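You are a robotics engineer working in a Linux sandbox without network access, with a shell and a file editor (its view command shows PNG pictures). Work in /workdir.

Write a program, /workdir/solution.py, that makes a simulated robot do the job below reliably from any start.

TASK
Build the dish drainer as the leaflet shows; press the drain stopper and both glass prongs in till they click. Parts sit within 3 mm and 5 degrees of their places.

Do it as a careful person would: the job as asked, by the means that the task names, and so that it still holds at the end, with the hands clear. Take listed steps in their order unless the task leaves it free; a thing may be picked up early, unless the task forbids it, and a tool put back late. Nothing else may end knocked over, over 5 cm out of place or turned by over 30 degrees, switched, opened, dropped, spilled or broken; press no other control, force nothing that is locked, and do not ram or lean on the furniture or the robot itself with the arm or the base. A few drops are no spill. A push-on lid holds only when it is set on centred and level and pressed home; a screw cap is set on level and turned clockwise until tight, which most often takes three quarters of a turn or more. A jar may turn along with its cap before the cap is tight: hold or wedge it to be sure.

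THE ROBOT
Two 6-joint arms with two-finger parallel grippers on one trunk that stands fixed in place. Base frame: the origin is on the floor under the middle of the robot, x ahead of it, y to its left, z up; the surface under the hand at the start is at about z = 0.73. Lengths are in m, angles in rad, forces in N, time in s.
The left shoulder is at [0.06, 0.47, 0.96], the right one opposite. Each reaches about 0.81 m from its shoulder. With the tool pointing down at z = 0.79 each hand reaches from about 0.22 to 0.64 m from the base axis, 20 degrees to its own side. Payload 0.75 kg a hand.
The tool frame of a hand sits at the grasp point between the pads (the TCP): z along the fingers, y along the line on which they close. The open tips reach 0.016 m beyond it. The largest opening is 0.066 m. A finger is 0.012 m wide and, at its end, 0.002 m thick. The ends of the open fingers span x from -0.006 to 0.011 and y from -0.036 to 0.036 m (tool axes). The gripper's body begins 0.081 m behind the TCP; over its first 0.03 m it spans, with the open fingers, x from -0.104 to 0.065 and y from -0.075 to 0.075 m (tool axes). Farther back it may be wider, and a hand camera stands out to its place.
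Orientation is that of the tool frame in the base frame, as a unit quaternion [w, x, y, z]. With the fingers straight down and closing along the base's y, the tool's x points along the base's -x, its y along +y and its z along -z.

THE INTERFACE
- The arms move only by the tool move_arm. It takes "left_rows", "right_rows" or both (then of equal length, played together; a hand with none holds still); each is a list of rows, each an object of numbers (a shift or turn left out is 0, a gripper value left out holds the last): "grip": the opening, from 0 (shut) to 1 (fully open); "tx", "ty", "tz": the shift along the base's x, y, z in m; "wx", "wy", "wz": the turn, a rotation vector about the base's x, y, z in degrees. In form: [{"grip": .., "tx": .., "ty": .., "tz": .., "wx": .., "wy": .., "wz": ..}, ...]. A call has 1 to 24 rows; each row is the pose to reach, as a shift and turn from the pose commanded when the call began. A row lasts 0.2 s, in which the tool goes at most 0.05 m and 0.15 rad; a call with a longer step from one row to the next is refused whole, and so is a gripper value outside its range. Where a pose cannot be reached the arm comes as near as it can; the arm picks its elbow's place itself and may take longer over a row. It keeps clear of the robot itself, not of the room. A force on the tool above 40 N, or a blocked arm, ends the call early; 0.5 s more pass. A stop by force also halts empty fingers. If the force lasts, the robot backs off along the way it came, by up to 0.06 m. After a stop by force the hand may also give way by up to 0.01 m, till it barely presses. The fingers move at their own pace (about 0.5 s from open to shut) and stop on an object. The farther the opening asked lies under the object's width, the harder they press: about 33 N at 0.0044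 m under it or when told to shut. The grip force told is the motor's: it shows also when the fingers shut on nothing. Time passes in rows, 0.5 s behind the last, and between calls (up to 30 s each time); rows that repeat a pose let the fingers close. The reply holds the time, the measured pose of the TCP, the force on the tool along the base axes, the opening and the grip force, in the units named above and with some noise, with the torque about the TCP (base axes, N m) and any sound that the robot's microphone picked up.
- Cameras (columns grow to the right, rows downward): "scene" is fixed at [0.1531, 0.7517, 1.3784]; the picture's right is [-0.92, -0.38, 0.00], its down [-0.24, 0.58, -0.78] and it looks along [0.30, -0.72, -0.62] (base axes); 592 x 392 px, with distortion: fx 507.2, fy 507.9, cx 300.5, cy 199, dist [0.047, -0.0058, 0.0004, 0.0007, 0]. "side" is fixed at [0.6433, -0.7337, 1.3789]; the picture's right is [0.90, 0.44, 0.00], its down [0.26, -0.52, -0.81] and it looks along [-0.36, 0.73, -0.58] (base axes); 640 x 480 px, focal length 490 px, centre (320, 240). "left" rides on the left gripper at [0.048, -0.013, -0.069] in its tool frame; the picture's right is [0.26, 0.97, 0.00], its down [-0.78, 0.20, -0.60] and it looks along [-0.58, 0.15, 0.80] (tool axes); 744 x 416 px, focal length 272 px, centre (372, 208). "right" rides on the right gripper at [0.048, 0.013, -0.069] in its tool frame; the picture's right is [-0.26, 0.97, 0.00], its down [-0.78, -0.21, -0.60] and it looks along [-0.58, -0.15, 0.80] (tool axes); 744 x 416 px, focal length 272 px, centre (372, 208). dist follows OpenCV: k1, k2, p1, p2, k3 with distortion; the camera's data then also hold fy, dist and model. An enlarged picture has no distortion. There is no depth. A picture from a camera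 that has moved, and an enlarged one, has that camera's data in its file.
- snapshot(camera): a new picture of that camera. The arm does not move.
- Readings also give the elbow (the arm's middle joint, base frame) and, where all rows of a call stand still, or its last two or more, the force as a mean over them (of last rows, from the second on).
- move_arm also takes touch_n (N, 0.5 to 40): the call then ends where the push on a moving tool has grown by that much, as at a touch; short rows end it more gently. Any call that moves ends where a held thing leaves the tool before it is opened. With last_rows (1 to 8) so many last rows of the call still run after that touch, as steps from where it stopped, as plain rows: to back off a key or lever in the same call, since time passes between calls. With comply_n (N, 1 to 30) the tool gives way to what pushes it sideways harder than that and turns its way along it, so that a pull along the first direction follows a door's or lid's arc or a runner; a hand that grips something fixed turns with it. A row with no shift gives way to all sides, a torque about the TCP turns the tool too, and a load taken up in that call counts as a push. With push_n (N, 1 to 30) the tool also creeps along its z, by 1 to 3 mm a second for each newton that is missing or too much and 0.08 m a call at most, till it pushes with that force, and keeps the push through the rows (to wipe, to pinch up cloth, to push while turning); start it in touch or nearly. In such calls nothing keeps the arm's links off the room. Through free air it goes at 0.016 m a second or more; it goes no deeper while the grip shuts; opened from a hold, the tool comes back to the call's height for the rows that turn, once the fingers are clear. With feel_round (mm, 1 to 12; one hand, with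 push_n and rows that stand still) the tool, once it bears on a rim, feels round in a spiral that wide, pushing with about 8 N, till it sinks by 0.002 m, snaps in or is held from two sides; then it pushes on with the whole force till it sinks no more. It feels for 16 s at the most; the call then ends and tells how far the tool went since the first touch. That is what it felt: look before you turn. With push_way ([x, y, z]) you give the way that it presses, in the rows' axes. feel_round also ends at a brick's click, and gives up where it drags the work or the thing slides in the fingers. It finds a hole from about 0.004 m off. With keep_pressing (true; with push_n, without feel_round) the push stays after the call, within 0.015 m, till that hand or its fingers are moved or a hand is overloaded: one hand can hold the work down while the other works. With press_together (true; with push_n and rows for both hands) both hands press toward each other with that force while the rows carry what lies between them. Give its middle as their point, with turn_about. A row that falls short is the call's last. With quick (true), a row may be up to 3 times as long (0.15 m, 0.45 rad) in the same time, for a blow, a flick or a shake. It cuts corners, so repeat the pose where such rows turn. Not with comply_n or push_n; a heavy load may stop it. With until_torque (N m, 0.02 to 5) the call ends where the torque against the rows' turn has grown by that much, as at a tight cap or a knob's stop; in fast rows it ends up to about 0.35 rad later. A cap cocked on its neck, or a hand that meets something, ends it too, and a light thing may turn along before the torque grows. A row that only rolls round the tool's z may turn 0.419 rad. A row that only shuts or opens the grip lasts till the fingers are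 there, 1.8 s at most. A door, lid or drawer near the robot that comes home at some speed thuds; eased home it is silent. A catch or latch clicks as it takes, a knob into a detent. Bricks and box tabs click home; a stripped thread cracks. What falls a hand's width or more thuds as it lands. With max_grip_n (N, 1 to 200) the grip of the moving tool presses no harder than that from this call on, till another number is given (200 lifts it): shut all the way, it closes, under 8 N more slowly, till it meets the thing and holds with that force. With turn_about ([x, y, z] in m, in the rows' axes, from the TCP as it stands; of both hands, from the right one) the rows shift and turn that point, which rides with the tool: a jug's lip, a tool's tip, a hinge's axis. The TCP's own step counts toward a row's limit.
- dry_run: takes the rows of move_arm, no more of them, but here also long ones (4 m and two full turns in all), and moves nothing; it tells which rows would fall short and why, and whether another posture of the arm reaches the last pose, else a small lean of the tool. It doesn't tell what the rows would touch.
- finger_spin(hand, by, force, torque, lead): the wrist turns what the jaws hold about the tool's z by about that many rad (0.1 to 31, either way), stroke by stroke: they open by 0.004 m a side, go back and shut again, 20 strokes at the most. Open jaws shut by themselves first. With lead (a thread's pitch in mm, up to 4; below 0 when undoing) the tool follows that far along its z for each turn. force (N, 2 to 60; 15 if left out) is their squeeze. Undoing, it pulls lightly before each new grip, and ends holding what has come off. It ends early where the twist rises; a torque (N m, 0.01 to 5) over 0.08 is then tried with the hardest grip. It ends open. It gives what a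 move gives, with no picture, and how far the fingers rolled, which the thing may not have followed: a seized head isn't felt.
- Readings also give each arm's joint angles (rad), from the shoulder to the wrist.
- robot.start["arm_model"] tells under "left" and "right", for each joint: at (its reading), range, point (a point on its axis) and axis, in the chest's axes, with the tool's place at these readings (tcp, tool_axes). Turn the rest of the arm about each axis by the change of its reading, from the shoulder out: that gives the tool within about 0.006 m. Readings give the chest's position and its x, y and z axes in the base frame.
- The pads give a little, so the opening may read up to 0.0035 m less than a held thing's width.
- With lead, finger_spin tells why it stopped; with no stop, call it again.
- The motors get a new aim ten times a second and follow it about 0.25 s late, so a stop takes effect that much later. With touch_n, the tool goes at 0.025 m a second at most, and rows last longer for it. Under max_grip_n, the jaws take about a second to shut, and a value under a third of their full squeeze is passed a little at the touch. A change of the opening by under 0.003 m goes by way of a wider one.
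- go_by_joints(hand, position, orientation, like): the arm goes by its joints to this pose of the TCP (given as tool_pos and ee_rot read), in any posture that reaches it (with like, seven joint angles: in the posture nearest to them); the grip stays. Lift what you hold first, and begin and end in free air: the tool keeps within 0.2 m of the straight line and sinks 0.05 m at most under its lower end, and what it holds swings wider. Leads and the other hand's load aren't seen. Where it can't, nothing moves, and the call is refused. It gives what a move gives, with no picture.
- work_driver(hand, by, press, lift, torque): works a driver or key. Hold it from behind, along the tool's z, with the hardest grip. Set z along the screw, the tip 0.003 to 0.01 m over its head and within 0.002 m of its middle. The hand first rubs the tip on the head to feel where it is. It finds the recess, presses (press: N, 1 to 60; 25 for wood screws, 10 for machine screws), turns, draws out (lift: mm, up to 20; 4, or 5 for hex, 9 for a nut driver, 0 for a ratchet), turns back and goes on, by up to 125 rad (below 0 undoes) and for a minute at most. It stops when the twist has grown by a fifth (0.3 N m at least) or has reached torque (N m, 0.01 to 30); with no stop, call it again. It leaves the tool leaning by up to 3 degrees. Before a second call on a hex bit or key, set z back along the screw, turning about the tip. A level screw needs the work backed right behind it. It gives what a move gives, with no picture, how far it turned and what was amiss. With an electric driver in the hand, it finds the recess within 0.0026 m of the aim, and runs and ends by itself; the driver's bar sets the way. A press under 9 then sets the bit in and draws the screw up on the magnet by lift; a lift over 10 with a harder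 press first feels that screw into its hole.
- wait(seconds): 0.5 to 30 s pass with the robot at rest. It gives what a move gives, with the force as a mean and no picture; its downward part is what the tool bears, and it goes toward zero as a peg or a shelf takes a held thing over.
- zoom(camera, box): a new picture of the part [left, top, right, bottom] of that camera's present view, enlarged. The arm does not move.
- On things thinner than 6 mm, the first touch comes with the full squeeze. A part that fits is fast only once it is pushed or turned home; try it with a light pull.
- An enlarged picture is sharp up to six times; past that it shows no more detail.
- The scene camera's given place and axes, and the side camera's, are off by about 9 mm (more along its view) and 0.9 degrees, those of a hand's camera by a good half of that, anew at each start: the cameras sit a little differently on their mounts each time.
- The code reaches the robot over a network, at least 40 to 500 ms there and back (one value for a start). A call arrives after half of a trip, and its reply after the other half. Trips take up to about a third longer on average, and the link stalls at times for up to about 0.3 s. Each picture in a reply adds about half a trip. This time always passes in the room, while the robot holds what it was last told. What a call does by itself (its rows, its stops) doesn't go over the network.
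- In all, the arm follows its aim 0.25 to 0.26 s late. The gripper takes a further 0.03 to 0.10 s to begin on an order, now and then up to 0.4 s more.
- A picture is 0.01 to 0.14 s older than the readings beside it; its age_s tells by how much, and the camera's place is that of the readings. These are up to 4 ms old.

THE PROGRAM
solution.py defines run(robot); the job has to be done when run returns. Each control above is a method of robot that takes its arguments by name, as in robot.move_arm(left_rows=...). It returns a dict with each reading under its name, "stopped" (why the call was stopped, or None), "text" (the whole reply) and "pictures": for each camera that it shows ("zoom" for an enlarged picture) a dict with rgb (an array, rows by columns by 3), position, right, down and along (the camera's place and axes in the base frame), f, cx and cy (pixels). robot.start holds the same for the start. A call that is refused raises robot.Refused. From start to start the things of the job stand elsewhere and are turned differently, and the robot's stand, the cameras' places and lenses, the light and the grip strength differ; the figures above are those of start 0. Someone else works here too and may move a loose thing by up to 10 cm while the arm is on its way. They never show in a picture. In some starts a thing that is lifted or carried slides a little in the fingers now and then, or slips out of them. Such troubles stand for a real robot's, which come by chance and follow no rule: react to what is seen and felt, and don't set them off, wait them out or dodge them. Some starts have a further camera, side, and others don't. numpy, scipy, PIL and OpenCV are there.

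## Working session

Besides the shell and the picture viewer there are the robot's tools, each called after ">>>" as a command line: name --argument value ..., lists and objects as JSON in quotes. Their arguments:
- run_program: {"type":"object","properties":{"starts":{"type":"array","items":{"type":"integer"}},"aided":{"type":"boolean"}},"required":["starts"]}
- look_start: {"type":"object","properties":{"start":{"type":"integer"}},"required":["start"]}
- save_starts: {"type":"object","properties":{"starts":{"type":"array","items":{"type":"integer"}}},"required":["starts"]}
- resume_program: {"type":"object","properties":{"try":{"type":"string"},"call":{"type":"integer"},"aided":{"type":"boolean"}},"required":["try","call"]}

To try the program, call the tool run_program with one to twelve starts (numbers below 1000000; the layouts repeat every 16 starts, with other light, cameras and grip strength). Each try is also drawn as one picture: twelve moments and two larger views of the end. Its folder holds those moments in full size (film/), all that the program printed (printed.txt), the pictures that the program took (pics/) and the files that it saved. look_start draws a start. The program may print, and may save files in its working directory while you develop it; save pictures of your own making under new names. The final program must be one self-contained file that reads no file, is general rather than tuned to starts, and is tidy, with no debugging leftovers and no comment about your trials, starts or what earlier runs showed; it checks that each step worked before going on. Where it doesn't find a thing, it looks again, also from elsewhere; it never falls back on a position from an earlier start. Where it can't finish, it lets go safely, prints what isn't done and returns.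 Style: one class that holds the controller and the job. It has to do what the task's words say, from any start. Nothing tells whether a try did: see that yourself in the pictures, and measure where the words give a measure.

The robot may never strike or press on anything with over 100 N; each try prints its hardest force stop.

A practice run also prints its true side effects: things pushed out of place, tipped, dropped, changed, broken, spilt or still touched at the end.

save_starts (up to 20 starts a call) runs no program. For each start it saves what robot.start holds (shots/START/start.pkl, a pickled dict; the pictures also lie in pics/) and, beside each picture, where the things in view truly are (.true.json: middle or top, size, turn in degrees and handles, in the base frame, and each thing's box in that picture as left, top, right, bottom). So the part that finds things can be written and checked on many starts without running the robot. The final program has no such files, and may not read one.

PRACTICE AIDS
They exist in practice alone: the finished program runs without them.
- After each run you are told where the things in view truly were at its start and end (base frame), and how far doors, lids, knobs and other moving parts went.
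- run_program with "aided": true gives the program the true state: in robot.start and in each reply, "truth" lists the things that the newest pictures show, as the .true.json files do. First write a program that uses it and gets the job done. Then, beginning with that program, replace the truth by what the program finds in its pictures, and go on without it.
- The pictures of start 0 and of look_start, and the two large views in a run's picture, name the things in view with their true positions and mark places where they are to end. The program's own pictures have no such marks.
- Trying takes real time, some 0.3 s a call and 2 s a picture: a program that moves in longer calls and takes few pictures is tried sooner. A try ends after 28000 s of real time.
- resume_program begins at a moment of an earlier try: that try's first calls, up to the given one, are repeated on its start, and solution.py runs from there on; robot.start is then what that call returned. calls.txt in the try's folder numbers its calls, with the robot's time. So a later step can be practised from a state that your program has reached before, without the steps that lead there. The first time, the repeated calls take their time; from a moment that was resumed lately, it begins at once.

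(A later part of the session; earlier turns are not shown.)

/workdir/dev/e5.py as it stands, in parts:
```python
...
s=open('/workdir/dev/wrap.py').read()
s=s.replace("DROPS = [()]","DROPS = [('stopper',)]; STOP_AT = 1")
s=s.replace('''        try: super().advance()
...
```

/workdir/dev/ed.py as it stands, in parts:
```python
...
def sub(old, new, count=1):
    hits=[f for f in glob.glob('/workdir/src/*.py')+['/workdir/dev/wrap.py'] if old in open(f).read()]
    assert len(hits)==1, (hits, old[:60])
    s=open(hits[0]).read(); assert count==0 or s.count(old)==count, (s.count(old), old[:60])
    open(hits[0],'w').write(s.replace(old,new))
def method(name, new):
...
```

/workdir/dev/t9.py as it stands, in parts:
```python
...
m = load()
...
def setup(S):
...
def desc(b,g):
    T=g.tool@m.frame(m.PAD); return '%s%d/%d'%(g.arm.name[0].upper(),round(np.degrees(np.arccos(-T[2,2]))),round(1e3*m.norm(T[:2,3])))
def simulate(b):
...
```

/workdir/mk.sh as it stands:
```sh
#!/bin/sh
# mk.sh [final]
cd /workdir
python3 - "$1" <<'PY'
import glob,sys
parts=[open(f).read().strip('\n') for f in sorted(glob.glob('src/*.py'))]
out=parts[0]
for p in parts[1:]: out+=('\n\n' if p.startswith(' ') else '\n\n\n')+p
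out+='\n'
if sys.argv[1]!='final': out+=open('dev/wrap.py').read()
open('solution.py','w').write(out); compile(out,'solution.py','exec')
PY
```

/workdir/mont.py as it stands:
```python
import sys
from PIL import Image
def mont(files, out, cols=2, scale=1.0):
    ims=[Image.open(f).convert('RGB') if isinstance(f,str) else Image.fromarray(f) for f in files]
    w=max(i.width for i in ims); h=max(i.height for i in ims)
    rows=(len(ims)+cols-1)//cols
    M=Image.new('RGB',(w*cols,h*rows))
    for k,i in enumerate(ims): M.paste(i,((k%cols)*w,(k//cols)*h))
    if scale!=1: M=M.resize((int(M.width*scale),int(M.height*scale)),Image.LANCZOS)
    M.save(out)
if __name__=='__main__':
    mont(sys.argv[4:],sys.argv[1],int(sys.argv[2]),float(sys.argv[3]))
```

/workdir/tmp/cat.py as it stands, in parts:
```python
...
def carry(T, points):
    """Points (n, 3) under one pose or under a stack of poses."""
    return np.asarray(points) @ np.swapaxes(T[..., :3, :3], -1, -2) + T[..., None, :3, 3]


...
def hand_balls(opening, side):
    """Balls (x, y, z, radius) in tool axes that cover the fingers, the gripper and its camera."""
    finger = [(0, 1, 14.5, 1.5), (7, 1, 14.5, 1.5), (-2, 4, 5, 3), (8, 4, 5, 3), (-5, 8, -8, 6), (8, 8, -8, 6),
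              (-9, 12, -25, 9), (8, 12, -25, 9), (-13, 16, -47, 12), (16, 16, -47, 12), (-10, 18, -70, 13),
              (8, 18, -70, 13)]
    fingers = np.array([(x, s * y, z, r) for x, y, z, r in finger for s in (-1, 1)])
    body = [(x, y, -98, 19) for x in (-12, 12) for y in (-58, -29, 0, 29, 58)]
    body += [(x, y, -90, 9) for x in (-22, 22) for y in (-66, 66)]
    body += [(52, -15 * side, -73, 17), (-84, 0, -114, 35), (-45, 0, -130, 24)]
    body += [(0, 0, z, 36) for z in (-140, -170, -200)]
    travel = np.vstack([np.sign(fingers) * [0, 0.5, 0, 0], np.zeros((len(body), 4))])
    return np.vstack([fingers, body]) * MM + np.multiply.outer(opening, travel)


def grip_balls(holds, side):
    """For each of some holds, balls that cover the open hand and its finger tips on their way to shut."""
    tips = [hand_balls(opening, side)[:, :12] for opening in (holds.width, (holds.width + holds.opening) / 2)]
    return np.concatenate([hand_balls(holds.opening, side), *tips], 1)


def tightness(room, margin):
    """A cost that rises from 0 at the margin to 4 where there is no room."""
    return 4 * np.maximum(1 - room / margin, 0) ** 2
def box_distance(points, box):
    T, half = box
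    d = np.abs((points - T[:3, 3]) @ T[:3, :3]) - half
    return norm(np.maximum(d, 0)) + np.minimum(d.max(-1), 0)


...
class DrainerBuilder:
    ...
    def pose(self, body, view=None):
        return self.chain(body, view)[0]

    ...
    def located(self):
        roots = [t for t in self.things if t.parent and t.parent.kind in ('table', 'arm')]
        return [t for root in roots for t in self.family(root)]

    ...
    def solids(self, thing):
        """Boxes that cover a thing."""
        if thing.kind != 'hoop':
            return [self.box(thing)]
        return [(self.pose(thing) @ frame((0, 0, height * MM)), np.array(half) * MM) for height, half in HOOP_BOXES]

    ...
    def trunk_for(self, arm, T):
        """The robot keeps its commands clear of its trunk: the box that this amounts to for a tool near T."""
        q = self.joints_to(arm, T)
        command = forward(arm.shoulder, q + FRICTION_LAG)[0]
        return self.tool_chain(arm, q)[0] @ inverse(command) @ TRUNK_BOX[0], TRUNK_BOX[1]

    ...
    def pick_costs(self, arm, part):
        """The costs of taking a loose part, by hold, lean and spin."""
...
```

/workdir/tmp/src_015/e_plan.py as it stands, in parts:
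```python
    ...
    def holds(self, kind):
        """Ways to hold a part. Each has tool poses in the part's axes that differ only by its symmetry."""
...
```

```bash
cd /workdir; cat src/f_job.py | head -260
```

```text
    # ------------------------------------------------------------ looking for things

    def lookouts(self, places):
        views = []
        for (x, y, heading, tilt), arm in product(places, self.free_arms()):
            self.travel(arm, frame((x, y * arm.side, 1.07), attitude(heading * arm.side, tilt)), OPENING)
            views.append(self.snapshot(arm, blur=6))
        return views

    def look_round(self, place, distance, tilt):
        """Views of a place from three sides."""
        arms = sorted(self.free_arms(), key=lambda arm: norm(arm.shoulder - place))
        views = []
        for arm in (arms[0], arms[0], arms[-1]):
            before = [self.pose(view.arm, view) for view in views]
            if not self.watch(arm, place[None], distance, tilt, unlike=before):
                arm = arms[0]
                self.watch(arm, place[None], distance, tilt, unlike=before)
            views.append(self.snapshot(arm, blur=4))
        return views

    def survey(self):
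        """Calibrates the hand cameras on the fingers and looks for the whole kit."""
        views = [self.new_view(arm, self.robot.start['pictures'][arm.name], blur=8) for arm in self.arms]
        for view in views:
            self.calibrate(view)
        for places in LOOKOUTS:
            missing = [thing for thing in self.things if not thing.parent]
            if missing:
                views += self.lookouts(places)
            for thing in missing:
                self.find(thing, views)

    def lose(self, thing):
        """Gives up a thing's place; it is searched for before anything else is done."""
        if thing.parent.kind == 'arm':
            thing.parent.held = None
        if thing.seat:
            thing.seat.part = thing.seat = None
        thing.lost_at, thing.parent = np.minimum(self.box(thing)[0][:3, 3], [np.inf, np.inf, TABLE + 0.05]), None

    def search(self, thing):
        """Looks for a thing round where it was last seen, and then all over the table."""
        place, thing.lost_at = thing.lost_at, None
        if place is None or not self.find(thing, self.look_round(place, 0.33, -5), place):
            if not any(self.find(thing, self.lookouts(places)) for places in LOOKOUTS):
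                raise RuntimeError('the %s is not in sight' % thing.kind)
        # Which way up a fallen part lies shows only from close by.
        if thing.handled and thing.kind in TELLTALE:
            self.lose(thing)
            self.find(thing, self.look_round(thing.lost_at, 0.16 + thing.mesh.half.max(), 0), thing.lost_at)

    def wanted(self):
        """The things to be searched for before the job can go on."""
        missing = [thing for thing in self.things if not thing.parent]
        urgent = [thing for thing in missing if thing is self.base or thing.lost_at is not None]
        lacking = [seat.kind for seat in self.waiting()[:1] if not self.supply(seat.kind)]
        return urgent or [thing for thing in missing if any(member.kind in lacking for member in self.family(thing))]

    def confirm(self, thing, views, shift):
        """Measures a thing again, allowing for a small shift of what it stands on. Raises where it is not there."""
        root = self.root(thing)
        if root.parent is not self.table:
            return self.measure_held(root.parent, views)
        self.loosen(root.slot, self.slide_sd(self.pose(root), shift, min(shift / root.mesh.half.max(), 3 * DEG)))
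        # What is fitted first may catch on wrong edges and mislead the rest, so a poor fit is tried in reverse.
        before, outcomes = (self.x, self.P), []
        for order in (1, -1):
            self.x, self.P = map(np.copy, before)
            outcomes.append((self.fit_all(views[::order], self.family(root)[::order]), self.x, self.P))
            if outcomes[0][0] > 0.66:
                break
        support, self.x, self.P = max(outcomes, key=lambda outcome: outcome[0])
        strayed = thing is not root and self.fit_all(views, [thing]) < 0.3 and self.fit_all(views, [root]) > 0.5
        if strayed or support < 0.5:
            missing = thing if strayed else root
            self.lose(missing)
            raise RuntimeError('the %s is not where it was' % missing.kind)

    def loosen_in_hand(self, arm, sd):
        """Adds uncertainty to a held part's place, in mm and degrees about the pads."""
        self.loosen(arm.held.slot, sd * np.repeat([MM, DEG], 3), about=inverse(self.in_hand(arm)) @ frame(PAD))

    def measure_held(self, arm, views):
        """Measures how a part sits in the fingers, allowing for more and more of a slip."""
        for sd in ([1.5, 0.1, 1.5, 0.2, 1.5, 0.2], [4, 1, 4, 3, 8, 2], [6, 1, 6, 3, 15, 2]):
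            self.loosen_in_hand(arm, sd)
            if self.fit_all(views, [arm.held]) > 0.42:
                return
        raise RuntimeError('the %s is not seen in the hand' % arm.held.kind)

    def barely_held(self, arm):
        """Whether the held part has slid down to the very tips of the fingers."""
        return box_distance(carry(self.pose(arm), [PAD])[0], self.box(arm.held)) > 4.5 * MM

    # ------------------------------------------------------------ taking

    def grasp(self, arm, thing, tool, opening, width):
        """From just short of a tool pose given in a thing's axes, goes there by sight and shuts the fingers."""
        def short_of(distance):
            return self.pose(thing) @ tool @ frame((0, 0, -distance))

        def miss():
            return np.abs(carry(inverse(short_of(0)) @ self.pose(arm), [PAD])[0] - PAD)

        goal = short_of(0)
        try:
            self.confirm(thing, [self.snapshot(arm)], 3 * MM)
            self.line(arm, short_of(0.028), opening=opening)
            self.confirm(thing, [self.snapshot(arm)], MM)
            for distance in (0.022, 0.019, 0.017):
                self.steer(arm, short_of(distance))
                if miss()[1] < 0.2 * (opening - width):
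                    break
            thing.handled = True
            self.line(arm, short_of(0.007), 0.008)
            self.steer(arm, short_of(0))
            if miss().max() > 2.5 * MM:
                self.steer(arm, short_of(0))
            if miss().max() > 5 * MM:
                raise RuntimeError('the fingers do not get to the %s' % thing.kind)
            self.relax(arm)
            self.set_grip(arm, 0)
            if not -3.8 * MM < arm.opening - width < 4 * MM or arm.opening < MM:
                if thing.parent.kind != 'arm':
                    self.lose(thing)
                raise RuntimeError('the fingers missed the %s' % thing.kind)
        except RuntimeError:
            arm.failed.append(goal)
            self.withdraw(arm, max(opening, arm.opening))
            raise

    def withdraw(self, arm, opening):
        self.relax(arm)
        self.set_grip(arm, opening)
        self.line(arm, self.pose(arm) @ frame((0, 0, -0.05)), 0.01)

    def take(self, grip):
        """Grasps a part, which rides on that hand from then on."""
        arm, part, holds = grip.arm, grip.part, self.holds[grip.part.kind]
        self.grasp(arm, part, grip.tool, holds.opening[grip.hold], holds.width[grip.hold])
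        part.home = part.home or new_seat(part.kind, self.table, inverse(self.pose(self.table)) @ self.pose(part), 0)
        # The pads centre the part and more or less square it; it keeps its place and turn along them.
        pads = holds.tools[grip.hold] @ frame(PAD)
        offset = gap(frame(PAD), inverse(self.pose(arm)) @ self.pose(part) @ grip.spin @ pads)
        self.put(part, arm, moved(frame(PAD), offset * [1, 0, 1, 0.3, 1, 0.3]) @ inverse(pads), np.zeros(6))
        arm.held, arm.tool, self.other(arm).held = part, holds.tools[grip.hold], None
        roll, _, yaw = np.abs(offset[3:]) / DEG
        self.loosen_in_hand(arm, [1, 0.5, 1 + 0.1 * roll, 0.8 + 0.5 * roll, 1, 0.8 + 0.5 * yaw])

    def lift(self, arm):
        """Lifts the held part straight up, clear of what it stands in."""
        corners, boxes = carry(self.pose(arm.held), arm.held.mesh.corners), self.obstacles()[len(self.fixtures):]
        clear = [height for height in np.arange(0.05, 0.12, 0.01)
                 if all(box_distance(corners + [0, 0, height], box).min() > 8 * MM for box in boxes)]
        self.line(arm, raised(self.pose(arm), min(clear, default=0.12)), 0.007)

    def pick(self, grip, seat):
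        self.approach(grip.arm, self.pose(grip.part) @ grip.tool)
        self.take(grip)
        grip.part.tries = 0
        if not self.engaged(grip.part, seat):
            self.lift(grip.arm)

    def change_hands(self, grip, meeting):
        """Passes a part to the grip's hand, in mid-air at the pose meeting."""
        taker, giver = grip.arm, self.other(grip.arm)
        moves = [(giver, meeting @ inverse(self.in_hand(giver)), None),
                 (taker, meeting @ grip.tool @ STANDOFF, OPENING)]
        for arm, goal, opening in moves[::-1]:
            self.travel(arm, frame((0, 0.08 * arm.side, 0)) @ goal, opening)
        for arm, goal, _ in moves:
            self.line(arm, goal)
        self.measure_held(giver, [self.snapshot(giver)])
        opening = self.present_hold(giver).opening[0]
        self.take(grip)
        self.withdraw(giver, opening)
        for arm in (giver, taker):
            self.line(arm, frame((0, 0.08 * arm.side, 0)) @ self.pose(arm))

    def slide_base(self, slide):
        """Pinches the base's rim and draws the base over the table."""
        arm = slide.arm
        if self.other(arm).held:
            self.park(self.other(arm))
        self.approach(arm, *(frame(stop) @ self.pose(self.base) @ slide.tool for stop in [(0, 0, 0), *slide.stops]))
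        self.grasp(arm, self.base, slide.tool, self.RIM_OPENING, 3 * MM)
        start = self.pose(arm)
        with suppress(RuntimeError):
            for stop in slide.stops:
                self.line(arm, frame(stop) @ start, 0.008, push=0)
        self.base.rel = frame((self.pose(arm) - start)[:3, 3] * [1, 1, 0]) @ self.base.rel
        self.withdraw(arm, self.RIM_OPENING)
        self.line(arm, self.pose(arm) @ frame((0, 0, -0.07)), opening=OPENING)
        self.confirm(self.base, [self.snapshot(arm)], 8 * MM)

    # ------------------------------------------------------------ fitting

    def tool_over(self, plan, height):
        """The tool pose that has the held part so high over its seat."""
        return raised(self.seat_pose(plan.seat), height) @ plan.spin @ inverse(self.in_hand(plan.arm))

    def sights(self, seat, *heights):
        """The corners of a seat's part at some heights over it."""
        return np.vstack([carry(raised(self.seat_pose(seat), h), self.meshes[seat.kind].corners) for h in heights])

    def post_watcher(self, plan):
        feet = self.sights(plan.seat, plan.seat.depth + 4 * MM)[::2]
        way = [self.joints_to(plan.arm, self.tool_over(plan, h)) for h in (0, plan.seat.depth, plan.seat.depth + 0.06)]
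        self.watch(self.other(plan.arm), feet, 0.2, 25, avoid=way)

    def inspect(self, plan, first=False):
        """Measures the held part against its seat with both cameras."""
        seat, watcher = plan.seat, self.other(plan.arm)
        points = self.sights(seat, self.offset(plan.part, seat)[1], max(seat.depth - 0.03, 0))
        points = np.vstack([points + 0.012, points - 0.012])
        views = [self.snapshot(watcher) if first else self.close_up(watcher, points), self.snapshot(plan.arm)]
        if seat.parent is not self.table:
            self.confirm(seat.parent, views, 3 * MM if first else 0.5 * MM)
        if seat.kind == 'divider' and seat.parent is self.base and self.fit_all(views, self.fitted('cup')) < 0.4:
            self.verify(*self.fitted('cup'), views)
            raise RuntimeError('the cup has shifted')
        self.measure_held(plan.arm, views[::-1])
        if self.plan_for(plan.arm, seat).cost > self.HOPELESS:
            raise RuntimeError('the %s cannot be set down as it is held' % seat.kind)

    def lower(self, plan, height):
        """Comes down over the seat in steps that keep the joints turning one way, correcting as it goes."""
        for _ in range(5):
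            aside, now = self.offset(plan.part, plan.seat)
            if now < height + 1.5 * MM and (aside < MM or now < height - 0.5 * MM):
                break
            step = np.clip(0.6 * (now - height), 3 * MM, 0.02)
            self.steer(plan.arm, self.tool_over(plan, min(max(now - step, height), now - MM)),
                       0.4 * DEG if now > plan.seat.depth + 8 * MM else DEG)

    def sink(self, plan):
        """Pushes the part down its seat, harder where it sticks. Tells whether it got home."""
        seat, push = plan.seat, 0.0
        clicks = seat.kind in ROUND and seat.parent is self.base
        seen_down = self.offset(plan.part, seat)[1] < 1.5 * MM
        for _ in range(40):
            aside, height = self.offset(plan.part, seat)
            if aside > 4.5 * MM and height > seat.depth - 4 * MM:
                break
            step = np.clip(height / 3, 4 * MM, 0.012) if height < seat.depth - 3 * MM else 3.5 * MM
            self.steer(plan.arm, self.tool_over(plan, max(height - step, -2 * MM)), push=push)
            now = self.offset(plan.part, seat)[1]
            if clicks and ('click' in self.heard or 'snap' in self.heard):
                return True
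            if height - now > MM:
                push /= 2
                continue
            if now < 2 * MM and (not clicks or seen_down and push >= 12):
                return True
            entered = now < seat.depth - 2 * MM
            push += 4 if entered else 2
            if push > ((24 if clicks else 12) if entered else 2 if seat.kind in ('hoop', 'divider') else 6):
                break
        return False
```

```bash
cd /workdir; cat src/f_job.py | tail -n +261; cat dev/t9.py; cat dev/ed.py; cat dev/sm.sh
```

```text
    def place(self, plan):
        """Brings the held part over its seat and sets it in. Tells whether it got home."""
        arm, part, seat = plan.arm, plan.part, plan.seat
        self.heard, away = '', not self.engaged(part, seat)
        if away:
            self.travel(arm, self.tool_over(plan, seat.depth + 0.03), descend=False)
        self.post_watcher(plan)
        self.inspect(plan, first=True)
        if away:
            self.line(arm, self.tool_over(plan, seat.depth + 0.03))
        for attempt in range(4):
            if (attempt or not away) and not self.entered(part, seat):
                self.line(arm, raised(self.pose(arm), seat.depth + 0.022 - self.offset(part, seat)[1]), 0.007)
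            for height in (0.014, 0.006):
                self.lower(plan, seat.depth + height)
                self.inspect(plan)
            self.lower(plan, seat.depth + 0.002)
            if self.sink(plan):
                return True
            self.relax(arm)
            self.inspect(plan)
        return False

    def lean(self, hoop):
        """How far the top of a fitted hoop is out of the upright plane of its seat."""
        return abs(carry(inverse(self.seat_pose(hoop.seat)) @ self.pose(hoop), [HOOP_TOP])[0, 0])

    def wiggle(self, arm, seat):
        """Twists a gripped hoop to and fro. The rails shift on their pegs, and their holes' walls right all hoops."""
        axis = self.seat_pose(seat)
        start = inverse(axis) @ self.pose(arm)
        start[0, 3] -= carry(start, [PAD])[0, 0]
        for angle in (-3.5, 3.5):
            self.line(arm, axis @ flat(yaw=angle * DEG) @ start, 0.005, push=0)
        self.steer(arm, axis @ flat(yaw=3 * DEG) @ start, push=0)

    def let_go(self, arm, bearer):
        opening = self.present_hold(arm).opening[0]
        self.hand_over(arm.held, bearer, [0.7 * MM] * 3 + [DEG] * 3)
        arm.held = None
        self.withdraw(arm, opening)

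    def install(self, plan):
        arm, part, seat = plan.arm, plan.part, plan.seat
        home = self.place(plan)
        if not home:
            arm.failed.append(self.tool_over(plan, 0))
        elif part.kind == 'hoop':
            self.wiggle(arm, seat)
            self.loosen(part.slot, [0, 0, 0, 0, 0, 2 * DEG])
        # A part that sticks half way is let go, as pulling it out would take other parts along.
        if home or self.entered(part, seat):
            self.let_go(arm, self.base)
            views = [self.close_up(self.other(arm), self.sights(seat, -0.02, 0.02)), self.snapshot(arm)]
            self.confirm(self.base, views, MM)
            if not self.shows(part, views):
                self.lose(part)
            elif self.sits(part, seat) and (home or part.kind not in ROUND):
                seat.fills += 1
                return self.settle(part, seat)
        else:
            self.lift(arm)
        raise RuntimeError('the %s is not home' % part.kind)

    def shows(self, part, views):
        """Measures a part on its own and tells whether it is there."""
        self.loosen(part.slot, [MM] * 3 + [DEG] * 3)
        return self.fit_all(views, [part]) > 0.3

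    def sits(self, part, seat):
        aside, height = self.offset(part, seat)
        feet = carry(inverse(self.seat_pose(seat)) @ self.pose(part), part.mesh.corners[::2])
        return aside < 5 * MM and height < 3 * MM and feet[:, 2].max() < 5 * MM

    def verify(self, part, views):
        """Makes sure that a fitted part is in its seat, from close by if the views leave doubt. Raises if not."""
        if self.shows(part, views) and self.sits(part, part.seat):
            return
        views = self.look_round(self.box(part)[0][:3, 3], 0.2, 10)
        if not self.clearest(views, part):
            raise RuntimeError('the %s is hidden from view' % part.kind)
        self.confirm(self.base, views, MM)
        if not (self.shows(part, views) and self.sits(part, part.seat)):
            self.lose(part)
            raise RuntimeError('the %s is out of its seat' % part.kind)

    def settle(self, part, seat):
        """Records that a part sits in a seat."""
        wobble = 1.5 if seat.kind in ROUND + ('divider',) else 0.2
        self.put(part, self.base, seat.rel, np.r_[[0.4 * MM] * 3, wobble * DEG, wobble * DEG, 0.5 * DEG])
        part.seat, seat.part = seat, part

    def deliver(self, arm, seat):
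        """Sets the held part into a seat, or passes it to the other hand if that comes cheaper."""
        plan, holds, taker = self.plan_for(arm, seat), self.holds[seat.kind], self.other(arm)
        costs, spins, meetings = (table[0] for table in self.pass_costs(arm, self.present_hold(arm), seat.kind))
        spins = holds.spins[spins]
        tools = spins @ holds.tools
        costs = costs + self.costs_ahead(seat)[int(taker is self.arms[1])] + self.mistrust(taker, meetings @ tools)
        plan.part.tries += 1
        if plan.part.tries > 5 or min(plan.cost, costs.min() - 5) > self.HOPELESS:
            self.put_back(arm)
        elif plan.cost < self.HOPELESS and (plan.cost < costs.min() or self.engaged(plan.part, seat)):
            self.install(plan)
        else:
            if self.engaged(plan.part, seat):
                self.lift(arm)
            k = costs.argmin()
            self.change_hands(Record(arm=taker, part=plan.part, hold=k, spin=spins[k], tool=tools[k]), meetings[k])

    def put_back(self, arm):
        """Sets the held part down where it came from, by sight if that can be done. One that is in a seat stays."""
        part, home = arm.held, arm.held.home
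        for seat in self.waiting():
            if seat.kind == part.kind and self.entered(part, seat):
                return self.let_go(arm, self.base)
        plan = self.plan_for(arm, home)
        try:
            self.place(plan)
        except RuntimeError:
            if not arm.held:
                raise
            with suppress(RuntimeError):
                self.line(arm, raised(self.seat_pose(home), home.depth + 3 * MM) @ plan.spin @ arm.tool, 0.007)
        if arm.held:
            self.let_go(arm, home.parent)
            self.lose(part)

    # ------------------------------------------------------------ the job

    def next_seat(self, kind):
        """The seat to fill next with a part of a kind, and the cost of doing so."""
        seats = [seat for seat in self.waiting() if seat.kind == kind]
        seats = [seat for seat in seats if self.engaged(self.supply(kind)[0], seat)] or seats
        if kind == 'hoop':
            # Hoops go in from their holder's side, so that none has to pass between two others.
            side = np.sign(self.pose(self.supply(kind)[0].home.parent)[1, 3])
            seats = [max(seats, key=lambda seat: side * self.seat_pose(seat)[1, 3])]
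        costs = self.seat_costs(seats)[0]
        return seats[costs.argmin()], costs.min()

    def advance(self):
        """Takes one step toward the finished drainer from whatever state things are in."""
        if self.wanted():
            return self.search(self.wanted()[0])
        if not self.waiting():
            return self.review()
        kind = self.waiting()[0].kind
        arm = next((arm for arm in self.arms if arm.held), None)
        if arm:
            with suppress(RuntimeError):
                self.measure_held(arm, [self.snapshot(arm)])
            if arm.held.kind != kind:
                return self.put_back(arm)
        seat, cost = self.next_seat(kind)
        if arm and self.barely_held(arm) and not self.engaged(arm.held, seat):
            return self.put_back(arm)
        # A slide shakes the hoops, so the base is best brought to its last place before them.
        before_hoops = kind == 'hoop' and not (self.fitted('hoop') or arm or seat.slides)
        bearable = self.EASY if seat.slides < self.SLIDES else self.HOPELESS
        slide = (before_hoops or cost > bearable) and self.best_slide(seat)
        if slide and slide.blocked:
            self.pick(self.best_pick(seat, slide.stops[-1]), seat)
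        elif slide:
            seat.slides += 1
            self.slide_base(slide)
        elif arm:
            self.deliver(arm, seat)
        else:
            self.pick(self.best_pick(seat), seat)

    def right_hoop(self, hoops):
        """Wiggles the one of some fitted hoops that is easiest to get at."""
        holds, choices = self.holds['hoop'], list(product(self.arms, hoops))
        costs = np.array([self.pick_costs(arm, hoop)[:, 0] for arm, hoop in choices]) + 1e4 * ~holds.upright[:, None]
        choice, hold, spin = np.unravel_index(costs.argmin(), costs.shape)
        (arm, hoop), tool = choices[choice], holds.spins[spin] @ holds.tools[hold]
        opening = holds.width[hold] + 9 * MM
        self.approach(arm, self.pose(hoop) @ tool)
        self.grasp(arm, hoop, tool, opening, holds.width[hold])
        try:
            self.steer(arm, self.seat_pose(hoop.seat) @ tool, push=0)
            self.wiggle(arm, hoop.seat)
        finally:
            self.withdraw(arm, opening)

    def review(self):
        """Looks the drainer over: opens the seat of a part that is out of place, and rights hoops that lean."""
        overview = self.look_round(raised(self.pose(self.base), 0.05)[:3, 3], 0.3, 0)
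        self.confirm(self.base, overview, 3 * MM)
        leaning = [hoop for hoop in self.fitted('hoop') if self.lean(hoop) > 3 * MM]
        for seat in self.seats:
            self.verify(seat.part, overview)
        self.reviews += 1
        self.finished = not leaning or self.reviews >= self.REVIEWS
        if not self.finished:
            self.right_hoop(leaning)
        elif leaning:
            print('All parts are in, but a hoop still leans.')

    def build(self):
        with suppress(RuntimeError):
            self.survey()
        progress, patience = 0, self.PATIENCE
        while patience and not self.finished:
            try:
                self.advance()
            except RuntimeError as trouble:
                print('Setback:', trouble)
                if 'reach' in str(trouble):
                    with suppress(RuntimeError):
                        self.park(self.random.choice(self.free_arms()))
            before, progress = progress, sum(min(seat.fills, self.FILLS) for seat in self.seats)
            patience = self.PATIENCE if progress > before else patience - 1
        for arm in self.arms:
            with suppress(RuntimeError):
                if arm.held:
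                    self.put_back(arm)
        for arm in self.arms:
            with suppress(RuntimeError):
                self.park(arm)
        if self.waiting():
            print('Not fitted:', ', '.join(seat.kind for seat in self.waiting()))
        elif not self.finished:
            print('All parts went in, but the finished drainer could not be checked.')


def run(robot):
    DrainerBuilder(robot).build()
"offline planning on true layouts"
from off import *
m = load()
EXTRA={10:('prong holder',.711,-.224,91)}
for S,d in ((1,'014_start1'),(3,'015_start3'),(6,'015_start6'),(7,'014_start7')):
    k='prong holder' if S in (1,6) else 'divider rack'
    l=[l for l in open(f'/workdir/runs/{d}/log.txt') if f'find {k} True' in l][0]; v=l.split('[')[1].replace(']','').split(); EXTRA[S]=(k,float(v[0]),float(v[1]),float(v[3]))
HOLDS=None
def setup(S):
    global HOLDS
    st=pickle.load(open(f'/workdir/shots/{S}/start.pkl','rb'))
    b=m.DrainerBuilder(types.SimpleNamespace(start=st)); tr=truths(S); HOLDS=b.holds=HOLDS or b.holds
    if S in EXTRA: tr.append(dict(name=EXTRA[S][0],centre=EXTRA[S][1:3],yaw=EXTRA[S][3]))
    for th in b.things:
        if th.parent: continue
        t=[t for t in tr if t['name']==NAME.get(th.kind,th.kind)][0]; tr.remove(t)
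        b.put(th,b.table,m.flat(*t['centre'][:2],0,np.radians(t['yaw'])),np.zeros(6))
    b.note_surroundings()
    return b
def desc(b,g):
    T=g.tool@m.frame(m.PAD); return '%s%d/%d'%(g.arm.name[0].upper(),round(np.degrees(np.arccos(-T[2,2]))),round(1e3*m.norm(T[:2,3])))
def simulate(b):
    out=[]
    def slide(sl):
        out.append('[SLIDE %s%s]'%(sl.arm.name[0],np.round(sl.stops[-1][:2]*100).astype(int))); b.base.rel=m.frame(sl.stops[-1])@b.base.rel
    def take(g):
        b.put(g.part,g.arm,m.inverse(b.holds[g.part.kind].tools[g.hold]),np.zeros(6)); g.arm.held=g.part; b.other(g.arm).held=None
    def pick(g,seat):
        c=b.seat_costs([seat])[0,0]; out.append(' %s%s:%.1f%s'%(seat.kind[0],desc(b,g),c,'!!'*bool(c>2.5))); take(g)
    def change(g,M): out.append('>%s(%d)'%(desc(b,g),np.degrees(np.arccos(min(1,M[2,2]))))); take(g)
    def install(plan):
        s=m.strain(plan.arm.shoulder,b.tool_over(plan,0.03))
        if s>1: out.append('{%.1f}'%s)
        plan.arm.held=None; b.settle(plan.part,plan.seat)
    b.slide_base,b.install,b.pick,b.change_hands=slide,install,pick,change; b.snapshot=b.measure_held=lambda *a:None
    while b.waiting() and len(out)<40: b.advance()
    return ''.join(out)
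if __name__=='__main__':
  for S in map(int, sys.argv[1:]):
    b=setup(S); t0=time.time(); print(S,simulate(b),'%.0fs'%(time.time()-t0),flush=True)
import glob
def sub(old, new, count=1):
    hits=[f for f in glob.glob('/workdir/src/*.py')+['/workdir/dev/wrap.py'] if old in open(f).read()]
    assert len(hits)==1, (hits, old[:60])
    s=open(hits[0]).read(); assert count==0 or s.count(old)==count, (s.count(old), old[:60])
    open(hits[0],'w').write(s.replace(old,new))
def method(name, new):
    "replace a method (or function) of the solution"
    import re
    for f in glob.glob('/workdir/src/*.py'):
        s=open(f).read()
        mm=re.search(r'^( *)def %s\(.*?(?=^\1(?:def |# -----)|^\S|\Z)'%name, s, re.S|re.M) if ('    def %s('%name) in s else re.search(r'^()def %s\(.*?\n(?=\S|\Z)'%name, s, re.S|re.M)
        if mm:
            tail='' if not new.strip() else '\n\n' if mm.group(1) else '\n\n\n'
            open(f,'w').write(s[:mm.start()]+new.strip('\n')+tail+s[mm.end():]); return
    raise KeyError(name)
#!/bin/sh
# sm.sh run start...
r=$1; shift
for s in "$@"; do echo "== $s: $(grep -E "PICK|FAILED|SLIDE|STUCK|FINISHED|PASS|STRAIGHT|Error|!! [^N]|reach" /workdir/runs/${r}_start$s/log.txt | sed 's/^\([0-9]*\) [0-9]*s */\1 /; s/ real [0-9]*$//; s/PICK \(.\)[a-z]* /\1/; s/ at \[.*//; s/\(STUCK [^]]*\]\).*/\1/' | cut -c1-60 | tr '\n' '|')"; done
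```

```bash
cd /workdir/dev; (python3 t9.py 0 1 2 3 4 5 6 7 > /tmp/old_a.txt &  python3 t9.py 8 9 10 11 12 13 14 15 > /tmp/old_b.txt; wait); cat /tmp/old_a.txt /tmp/old_b.txt; cat off.py | head -30
```

```text
0  sR5/0:0.1 rL5/0:0.1[SLIDE r[-3  0]] rL35/0:0.8[SLIDE l[-7  4]] hL0/0:0.1 hL0/0:0.1 hL0/0:0.1 hL5/0:0.1 hL15/0:0.2 cR0/0:0.1 dR10/0:0.2 pR15/0:0.1 pR15/0:0.1 31s
1  sR5/0:0.2 rL10/0:0.2[SLIDE l[-1  4]] rL30/0:0.6[SLIDE l[-9 -1]] hL5/0:0.1 hL5/0:0.1 hL5/0:0.1 hL10/0:0.1 hL20/0:0.2 cR20/0:0.3 dR35/0:0.4 pR15/0:0.1 pR20/0:0.1 24s
2  sR0/0:0.0 rL25/0:0.4 rR15/0:8.0!![SLIDE l[-10  -8]][SLIDE l[0 9]] hL5/0:0.1 hL10/0:0.1 hL20/0:0.2 hL25/10:0.6 hL40/19:1.0 cR0/0:0.1 dR10/0:0.1 pR5/0:0.0 pR5/0:0.0 25s
3  sR20/0:0.6 rL0/0:0.1 rL35/0:1.0[SLIDE l[-10  -2]] hL0/0:0.0 hL0/0:0.0 hL0/0:0.0 hL0/0:0.1 hL10/0:0.1 cR30/0:0.4 dR40/0:0.6 pR20/0:0.1 pR30/0:0.3 21s
4  sR30/0:0.8 rL5/0:0.1[SLIDE l[-6  1]] rL5/0:0.3 hL0/0:0.0 hL0/0:0.0 hL5/0:0.1 hL15/0:0.1 hL25/0:0.3 cR30/0:0.4 dR50/0:0.8 pR10/0:0.0 pR15/0:0.1 21s
5  sR0/0:0.1 rR0/0:0.1 rR30/0:0.6[SLIDE l[-10   9]] hL0/0:0.1 hL0/0:0.1 hL0/0:0.1 hL5/0:0.1 hL15/0:0.2 cR5/0:0.0 dR0/0:0.1 pR0/0:0.0 pR0/0:0.0 22s
6  sR20/0:0.6 rL5/0:0.1 rR28/0:1.1[SLIDE r[-9  4]] hL0/0:0.0 hL0/0:0.1 hL0/0:0.1 hL5/0:0.1 hL15/0:0.2 cR5/0:0.1 dR5/0:0.1 pR0/0:0.0 pR0/0:0.0 24s
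7  sR0/0:0.0 rL20/0:0.1 rR25/0:1.0[SLIDE l[-10   7]] hL0/0:0.0 hL0/0:0.0 hL5/0:0.1 hL15/0:0.1 hL20/0:0.3 cR5/0:0.1 dR5/0:0.1 pR0/0:0.0 pR0/0:0.0 23s
8  sR5/0:0.1 rL5/0:0.1 rL30/0:0.7[SLIDE l[-8  6]] hL0/0:0.0 hL0/0:0.0 hL0/0:0.1 hL5/0:0.1 hL15/0:0.1 cR0/0:0.1 dR10/0:0.1 pR0/0:0.0 pR5/0:0.0 31s
9  sR0/0:0.3 rL20/0:0.2[SLIDE r[-8  0]] rL25/0:0.9[SLIDE r[-2  1]] hL0/0:0.1 hL5/0:0.1 hL20/0:0.2 hL25/19:0.7 hL45/19:1.2 cR5/0:0.1 dR0/0:0.1 pR0/0:0.0 pR0/0:0.0 26s
10  sR5/0:0.1 rL20/0:0.4[SLIDE l[-5  7]] rL30/0:0.6[SLIDE l[-5 -1]] hL0/0:0.0 hL0/0:0.0 hL5/0:0.1 hL15/0:0.1 hL20/0:0.2 cR30/0:0.4 dR40/0:0.5 pR40/0:0.5 pR45/0:1.0 25s
11  sR5/0:0.3 rL10/0:0.2 rL30/60:1.9[SLIDE l[-10   1]] hL0/0:0.0 hL0/0:0.0 hL5/0:0.0 hL15/0:0.1 hL20/0:0.2 cR25/0:0.3 dR35/0:0.5 pR10/0:0.1 pR15/0:0.1 22s
12  sR5/0:0.9 rR0/0:0.1 rR35/0:0.8[SLIDE r[-10   3]] hL5/0:0.1 hL15/0:0.1 hL20/0:0.4 hL25/0:2.0 hL20/0:2.2>R60/19(29) cR0/0:0.1 dR5/0:0.1 pR0/0:0.0 pR0/0:0.0 27s
13  sR0/0:0.0 rR20/0:0.4 rR15/0:7.6!![SLIDE l[-10  -3]][SLIDE l[0 9]] hL5/0:0.1 hL10/0:0.1 hL20/0:0.2 hL25/19:0.6 hL35/19:1.6 cR5/0:0.1 dR15/0:0.2 pR5/0:0.0 pR10/0:0.0 25s
14  sR20/0:0.7 rR5/0:0.1 rR19/0:0.9[SLIDE r[-10   6]] hL30/0:0.3 hL50/19:1.6 hL60/0:1.6>R20/19(30) hL50/9:1.7>R25/19(30) hL60/0:1.6>R25/19(29) cR10/0:0.1 dR10/0:0.4 pR10/0:0.0 pR20/0:0.1 31s
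15  sR0/0:0.0 rL21/0:1.4 rL26/60:3.2!! hL0/0:0.0 hL0/0:0.0 hL0/0:0.1 hL5/0:0.1 hL15/0:0.2 cR25/0:0.3 dR35/0:0.4 pR5/0:0.0 pR15/0:0.1 24s
"offline helpers"
import sys, glob, json, pickle, time, types
sys.path.insert(0, '/workdir')
import numpy as np, cv2
from mont import mont
def load():
    src = '\n\n'.join(open(f).read() for f in sorted(glob.glob('/workdir/src/*.py')))
    m = types.ModuleType('sol'); open('/workdir/tmp/cat.py','w').write(src)
    exec(compile(src, '/workdir/tmp/cat.py', 'exec'), m.__dict__); return m
def truths(S):
    out = {}
    for f in glob.glob(f'/workdir/shots/{S%16}/pics/*.true.json'):
        for t in json.load(open(f))['things']: out[(t['name'], tuple(t['centre']))] = t
    return list(out.values())
NAME = {'base':'drainer base','rail':'drainer rail','hoop':'plate hoop','cup':'cutlery cup','divider':'cup divider','prong':'glass prong','stopper':'drain stopper'}
def draw(m, b, view, things=None, scale=1):
    im = np.clip(view.image,0,255).astype(np.uint8)
    im = cv2.resize(im, None, fx=scale, fy=scale, interpolation=cv2.INTER_CUBIC)
    for t in things or b.located() + [view.fingers]:
        M = m.inverse(b.pose(view.camera, view)) @ b.pose(t, view)
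        p = m.contour(view, t.mesh, M, *b.scene(view))
        if p is None: continue
        for (u, v), e in zip(p.uv, p.either):
            x, y = int(round((u+.5)*scale-.5)), int(round((v+.5)*scale-.5))
            im[y:y+1+(scale>1), x:x+1+(scale>1)] = (0,255,255) if e else (255,0,0)
    return im
def readlog(d):
    f=open(f'/workdir/runs/{d}/log.pkl','rb'); out=[]
    while True:
        try: out.append(pickle.load(f))
```

```bash
cd /workdir/dev; cat > /tmp/e6.py <<'EOF'
from ed import *
sub("""    body += [(52, -15 * side, -73, 17), (-84, 0, -114, 35), (-45, 0, -130, 24)]
    body += [(0, 0, z, 36) for z in (-140, -170, -200)]
""","""    body += [(0, 0, z, 36) for z in (-140, -170, -200)]
    body += [(-45, 0, -130, 24), (-84, 0, -114, 35), (52, -15 * side, -76, 18)]
""")
method('grip_balls','''
def grip_balls(holds, side):
    """For each of some holds, balls that cover the open hand, its tips as they shut, and its widest parts' way in."""
    balls = hand_balls(holds.opening, side)
    tips = [hand_balls(opening, side)[:, :12] for opening in (holds.width, (holds.width + holds.opening) / 2)]
    wake = [balls[:, -2:] - [0, 0, back, 0] for back in (0.025, 0.05, 0.075)]
    return np.concatenate([balls, *tips, *wake], 1)
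''')
sub("DROPS = [('stopper',)]; STOP_AT = 1","DROPS = [()]; STOP_AT = 0")
EOF
python3 - < /tmp/e6.py; (python3 t9.py 0 1 2 3 4 5 6 7 > /tmp/new_a.txt &  python3 t9.py 8 9 10 11 12 13 14 15 > /tmp/new_b.txt; wait); diff <(cat /tmp/old_[ab].txt | sed 's/ [0-9]*s$//') <(cat /tmp/new_[ab].txt | sed 's/ [0-9]*s$//')
```

```text
1c1
< 0  sR5/0:0.1 rL5/0:0.1[SLIDE r[-3  0]] rL35/0:0.8[SLIDE l[-7  4]] hL0/0:0.1 hL0/0:0.1 hL0/0:0.1 hL5/0:0.1 hL15/0:0.2 cR0/0:0.1 dR10/0:0.2 pR15/0:0.1 pR15/0:0.1
---
> 0  sR5/0:0.1 rL5/0:0.1 rL35/0:1.3[SLIDE l[-10   4]] hL0/0:0.1 hL0/0:0.1 hL0/0:0.1 hL5/0:0.1 hL15/0:0.2 cR0/0:0.1 dR10/0:0.2 pR15/0:0.1 pR15/0:0.1
3c3
< 2  sR0/0:0.0 rL25/0:0.4 rR15/0:8.0!![SLIDE l[-10  -8]][SLIDE l[0 9]] hL5/0:0.1 hL10/0:0.1 hL20/0:0.2 hL25/10:0.6 hL40/19:1.0 cR0/0:0.1 dR10/0:0.1 pR5/0:0.0 pR5/0:0.0
---
> 2  sR0/0:0.0 rL25/0:0.4 rR15/0:13.3!![SLIDE l[-10  -8]][SLIDE l[0 9]] hL5/0:0.1 hL10/0:0.1 hL20/0:0.2 hL25/10:0.6 hL40/19:1.0 cR0/0:0.1 dR10/0:0.1 pR5/0:0.0 pR5/0:0.0
12,15c12,15
< 11  sR5/0:0.3 rL10/0:0.2 rL30/60:1.9[SLIDE l[-10   1]] hL0/0:0.0 hL0/0:0.0 hL5/0:0.0 hL15/0:0.1 hL20/0:0.2 cR25/0:0.3 dR35/0:0.5 pR10/0:0.1 pR15/0:0.1
< 12  sR5/0:0.9 rR0/0:0.1 rR35/0:0.8[SLIDE r[-10   3]] hL5/0:0.1 hL15/0:0.1 hL20/0:0.4 hL25/0:2.0 hL20/0:2.2>R60/19(29) cR0/0:0.1 dR5/0:0.1 pR0/0:0.0 pR0/0:0.0
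< 13  sR0/0:0.0 rR20/0:0.4 rR15/0:7.6!![SLIDE l[-10  -3]][SLIDE l[0 9]] hL5/0:0.1 hL10/0:0.1 hL20/0:0.2 hL25/19:0.6 hL35/19:1.6 cR5/0:0.1 dR15/0:0.2 pR5/0:0.0 pR10/0:0.0
< 14  sR20/0:0.7 rR5/0:0.1 rR19/0:0.9[SLIDE r[-10   6]] hL30/0:0.3 hL50/19:1.6 hL60/0:1.6>R20/19(30) hL50/9:1.7>R25/19(30) hL60/0:1.6>R25/19(29) cR10/0:0.1 dR10/0:0.4 pR10/0:0.0 pR20/0:0.1
---
> 11  sR5/0:0.3 rL10/0:0.2[SLIDE l[-3  0]] rL37/0:1.9[SLIDE l[-7  1]] hL0/0:0.0 hL0/0:0.0 hL5/0:0.0 hL15/0:0.1 hL20/0:0.2 cR25/0:0.3 dR35/0:0.5 pR10/0:0.1 pR15/0:0.1
> 12  sR5/0:0.9 rR0/0:0.1 rR35/0:0.8[SLIDE r[-10   3]] hL5/0:0.1 hL15/0:0.1 hL20/0:0.4 hL25/0:2.0 hL20/0:2.3>R60/19(29) cR0/0:0.1 dR5/0:0.1 pR0/0:0.0 pR0/0:0.0
> 13  sR0/0:0.0 rR20/0:0.4 rR15/0:7.7!![SLIDE l[-10  -3]][SLIDE l[0 9]] hL5/0:0.1 hL10/0:0.1 hL20/0:0.2 hL25/19:0.6 hL35/19:1.6 cR5/0:0.1 dR15/0:0.2 pR5/0:0.0 pR10/0:0.0
> 14  sR20/0:0.7 rR5/0:0.1 rR19/0:0.9[SLIDE r[-10   6]] hL30/0:0.3 hL50/19:1.6 hL60/0:1.7>R25/19(29) hL50/19:1.7>R20/19(29) hL60/0:1.6>R25/19(29) cR10/0:0.1 dR10/0:0.4 pR10/0:0.0 pR20/0:0.1
```

```bash
cd /workdir/dev; cat > t55.py <<'EOF'
from t9 import *
for S in (0,2,11):
    b=setup(S)
    orig=b.best_pick
    def bp(seat,shift=(0,0,0)):
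        g=orig(seat,shift)
        if seat.kind=='rail':
            h=b.holds['rail']; T=b.pose(g.part)@g.tool
            balls=m.grip_balls(h,g.arm.side)[g.hold]; c=m.carry(T,balls[:,:3])
            rows=[]
            for t in b.located():
                if t is g.part: continue
                for box in b.solids(t):
                    d=m.box_distance(c,box)-balls[:,3]; rows.append((round(1e3*d.min()),t.kind,int(d.argmin())))
            tr=m.box_distance(c,b.trunk_for(g.arm,T))-balls[:,3]
            print(S,desc(b,g),'pick cost %.2f'%b.pick_costs(g.arm,g.part)[g.hold].min(),sorted(rows)[:3],'trunk',round(1e3*tr.min()),tr.argmin(),len(balls))
        return g
    b.best_pick=bp
    print(simulate(b))
EOF
python3 t55.py
```

```text
0 L5/0 pick cost 0.04 [(78, 'base', 15), (105, 'rail', 42), (134, 'hoop holder', 37)] trunk 18 34 74
0 L35/0 pick cost 0.45 [(33, 'base', 15), (47, 'stopper', 13), (68, 'rail', 37)] trunk 55 29 74
 sR5/0:0.1 rL5/0:0.1 rL35/0:1.3[SLIDE l[-10   4]] hL0/0:0.1 hL0/0:0.1 hL0/0:0.1 hL5/0:0.1 hL15/0:0.2 cR0/0:0.1 dR10/0:0.2 pR15/0:0.1 pR15/0:0.1
2 L25/0 pick cost 0.22 [(23, 'base', 15), (67, 'hoop', 37), (73, 'hoop holder', 37)] trunk 125 34 74
2 R15/0 pick cost 0.11 [(2, 'base', 10), (13, 'stopper', 14), (52, 'cup', 69)] trunk 140 28 74
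 sR0/0:0.0 rL25/0:0.4 rR15/0:13.3!![SLIDE l[-10  -8]][SLIDE l[0 9]] hL5/0:0.1 hL10/0:0.1 hL20/0:0.2 hL25/10:0.6 hL40/19:1.0 cR0/0:0.1 dR10/0:0.1 pR5/0:0.0 pR5/0:0.0
11 L10/0 pick cost 0.12 [(47, 'base', 13), (51, 'hoop holder', 19), (52, 'hoop', 37)] trunk 110 34 74
11 L37/0 pick cost 1.41 [(24, 'cup', 9), (68, 'base', 19), (79, 'stopper', 37)] trunk 61 24 74
 sR5/0:0.3 rL10/0:0.2[SLIDE l[-3  0]] rL37/0:1.9[SLIDE l[-7  1]] hL0/0:0.0 hL0/0:0.0 hL5/0:0.0 hL15/0:0.1 hL20/0:0.2 cR25/0:0.3 dR35/0:0.5 pR10/0:0.1 pR15/0:0.1
```

```bash
cd /workdir; ./mk.sh final; python3 dev/chk.py; ./mk.sh; cp solution.py tmp/sol_027.py; grep -n "^DROPS" solution.py
```

```text
lines 2003 long []
2008:DROPS = [()]; STOP_AT = 0
```

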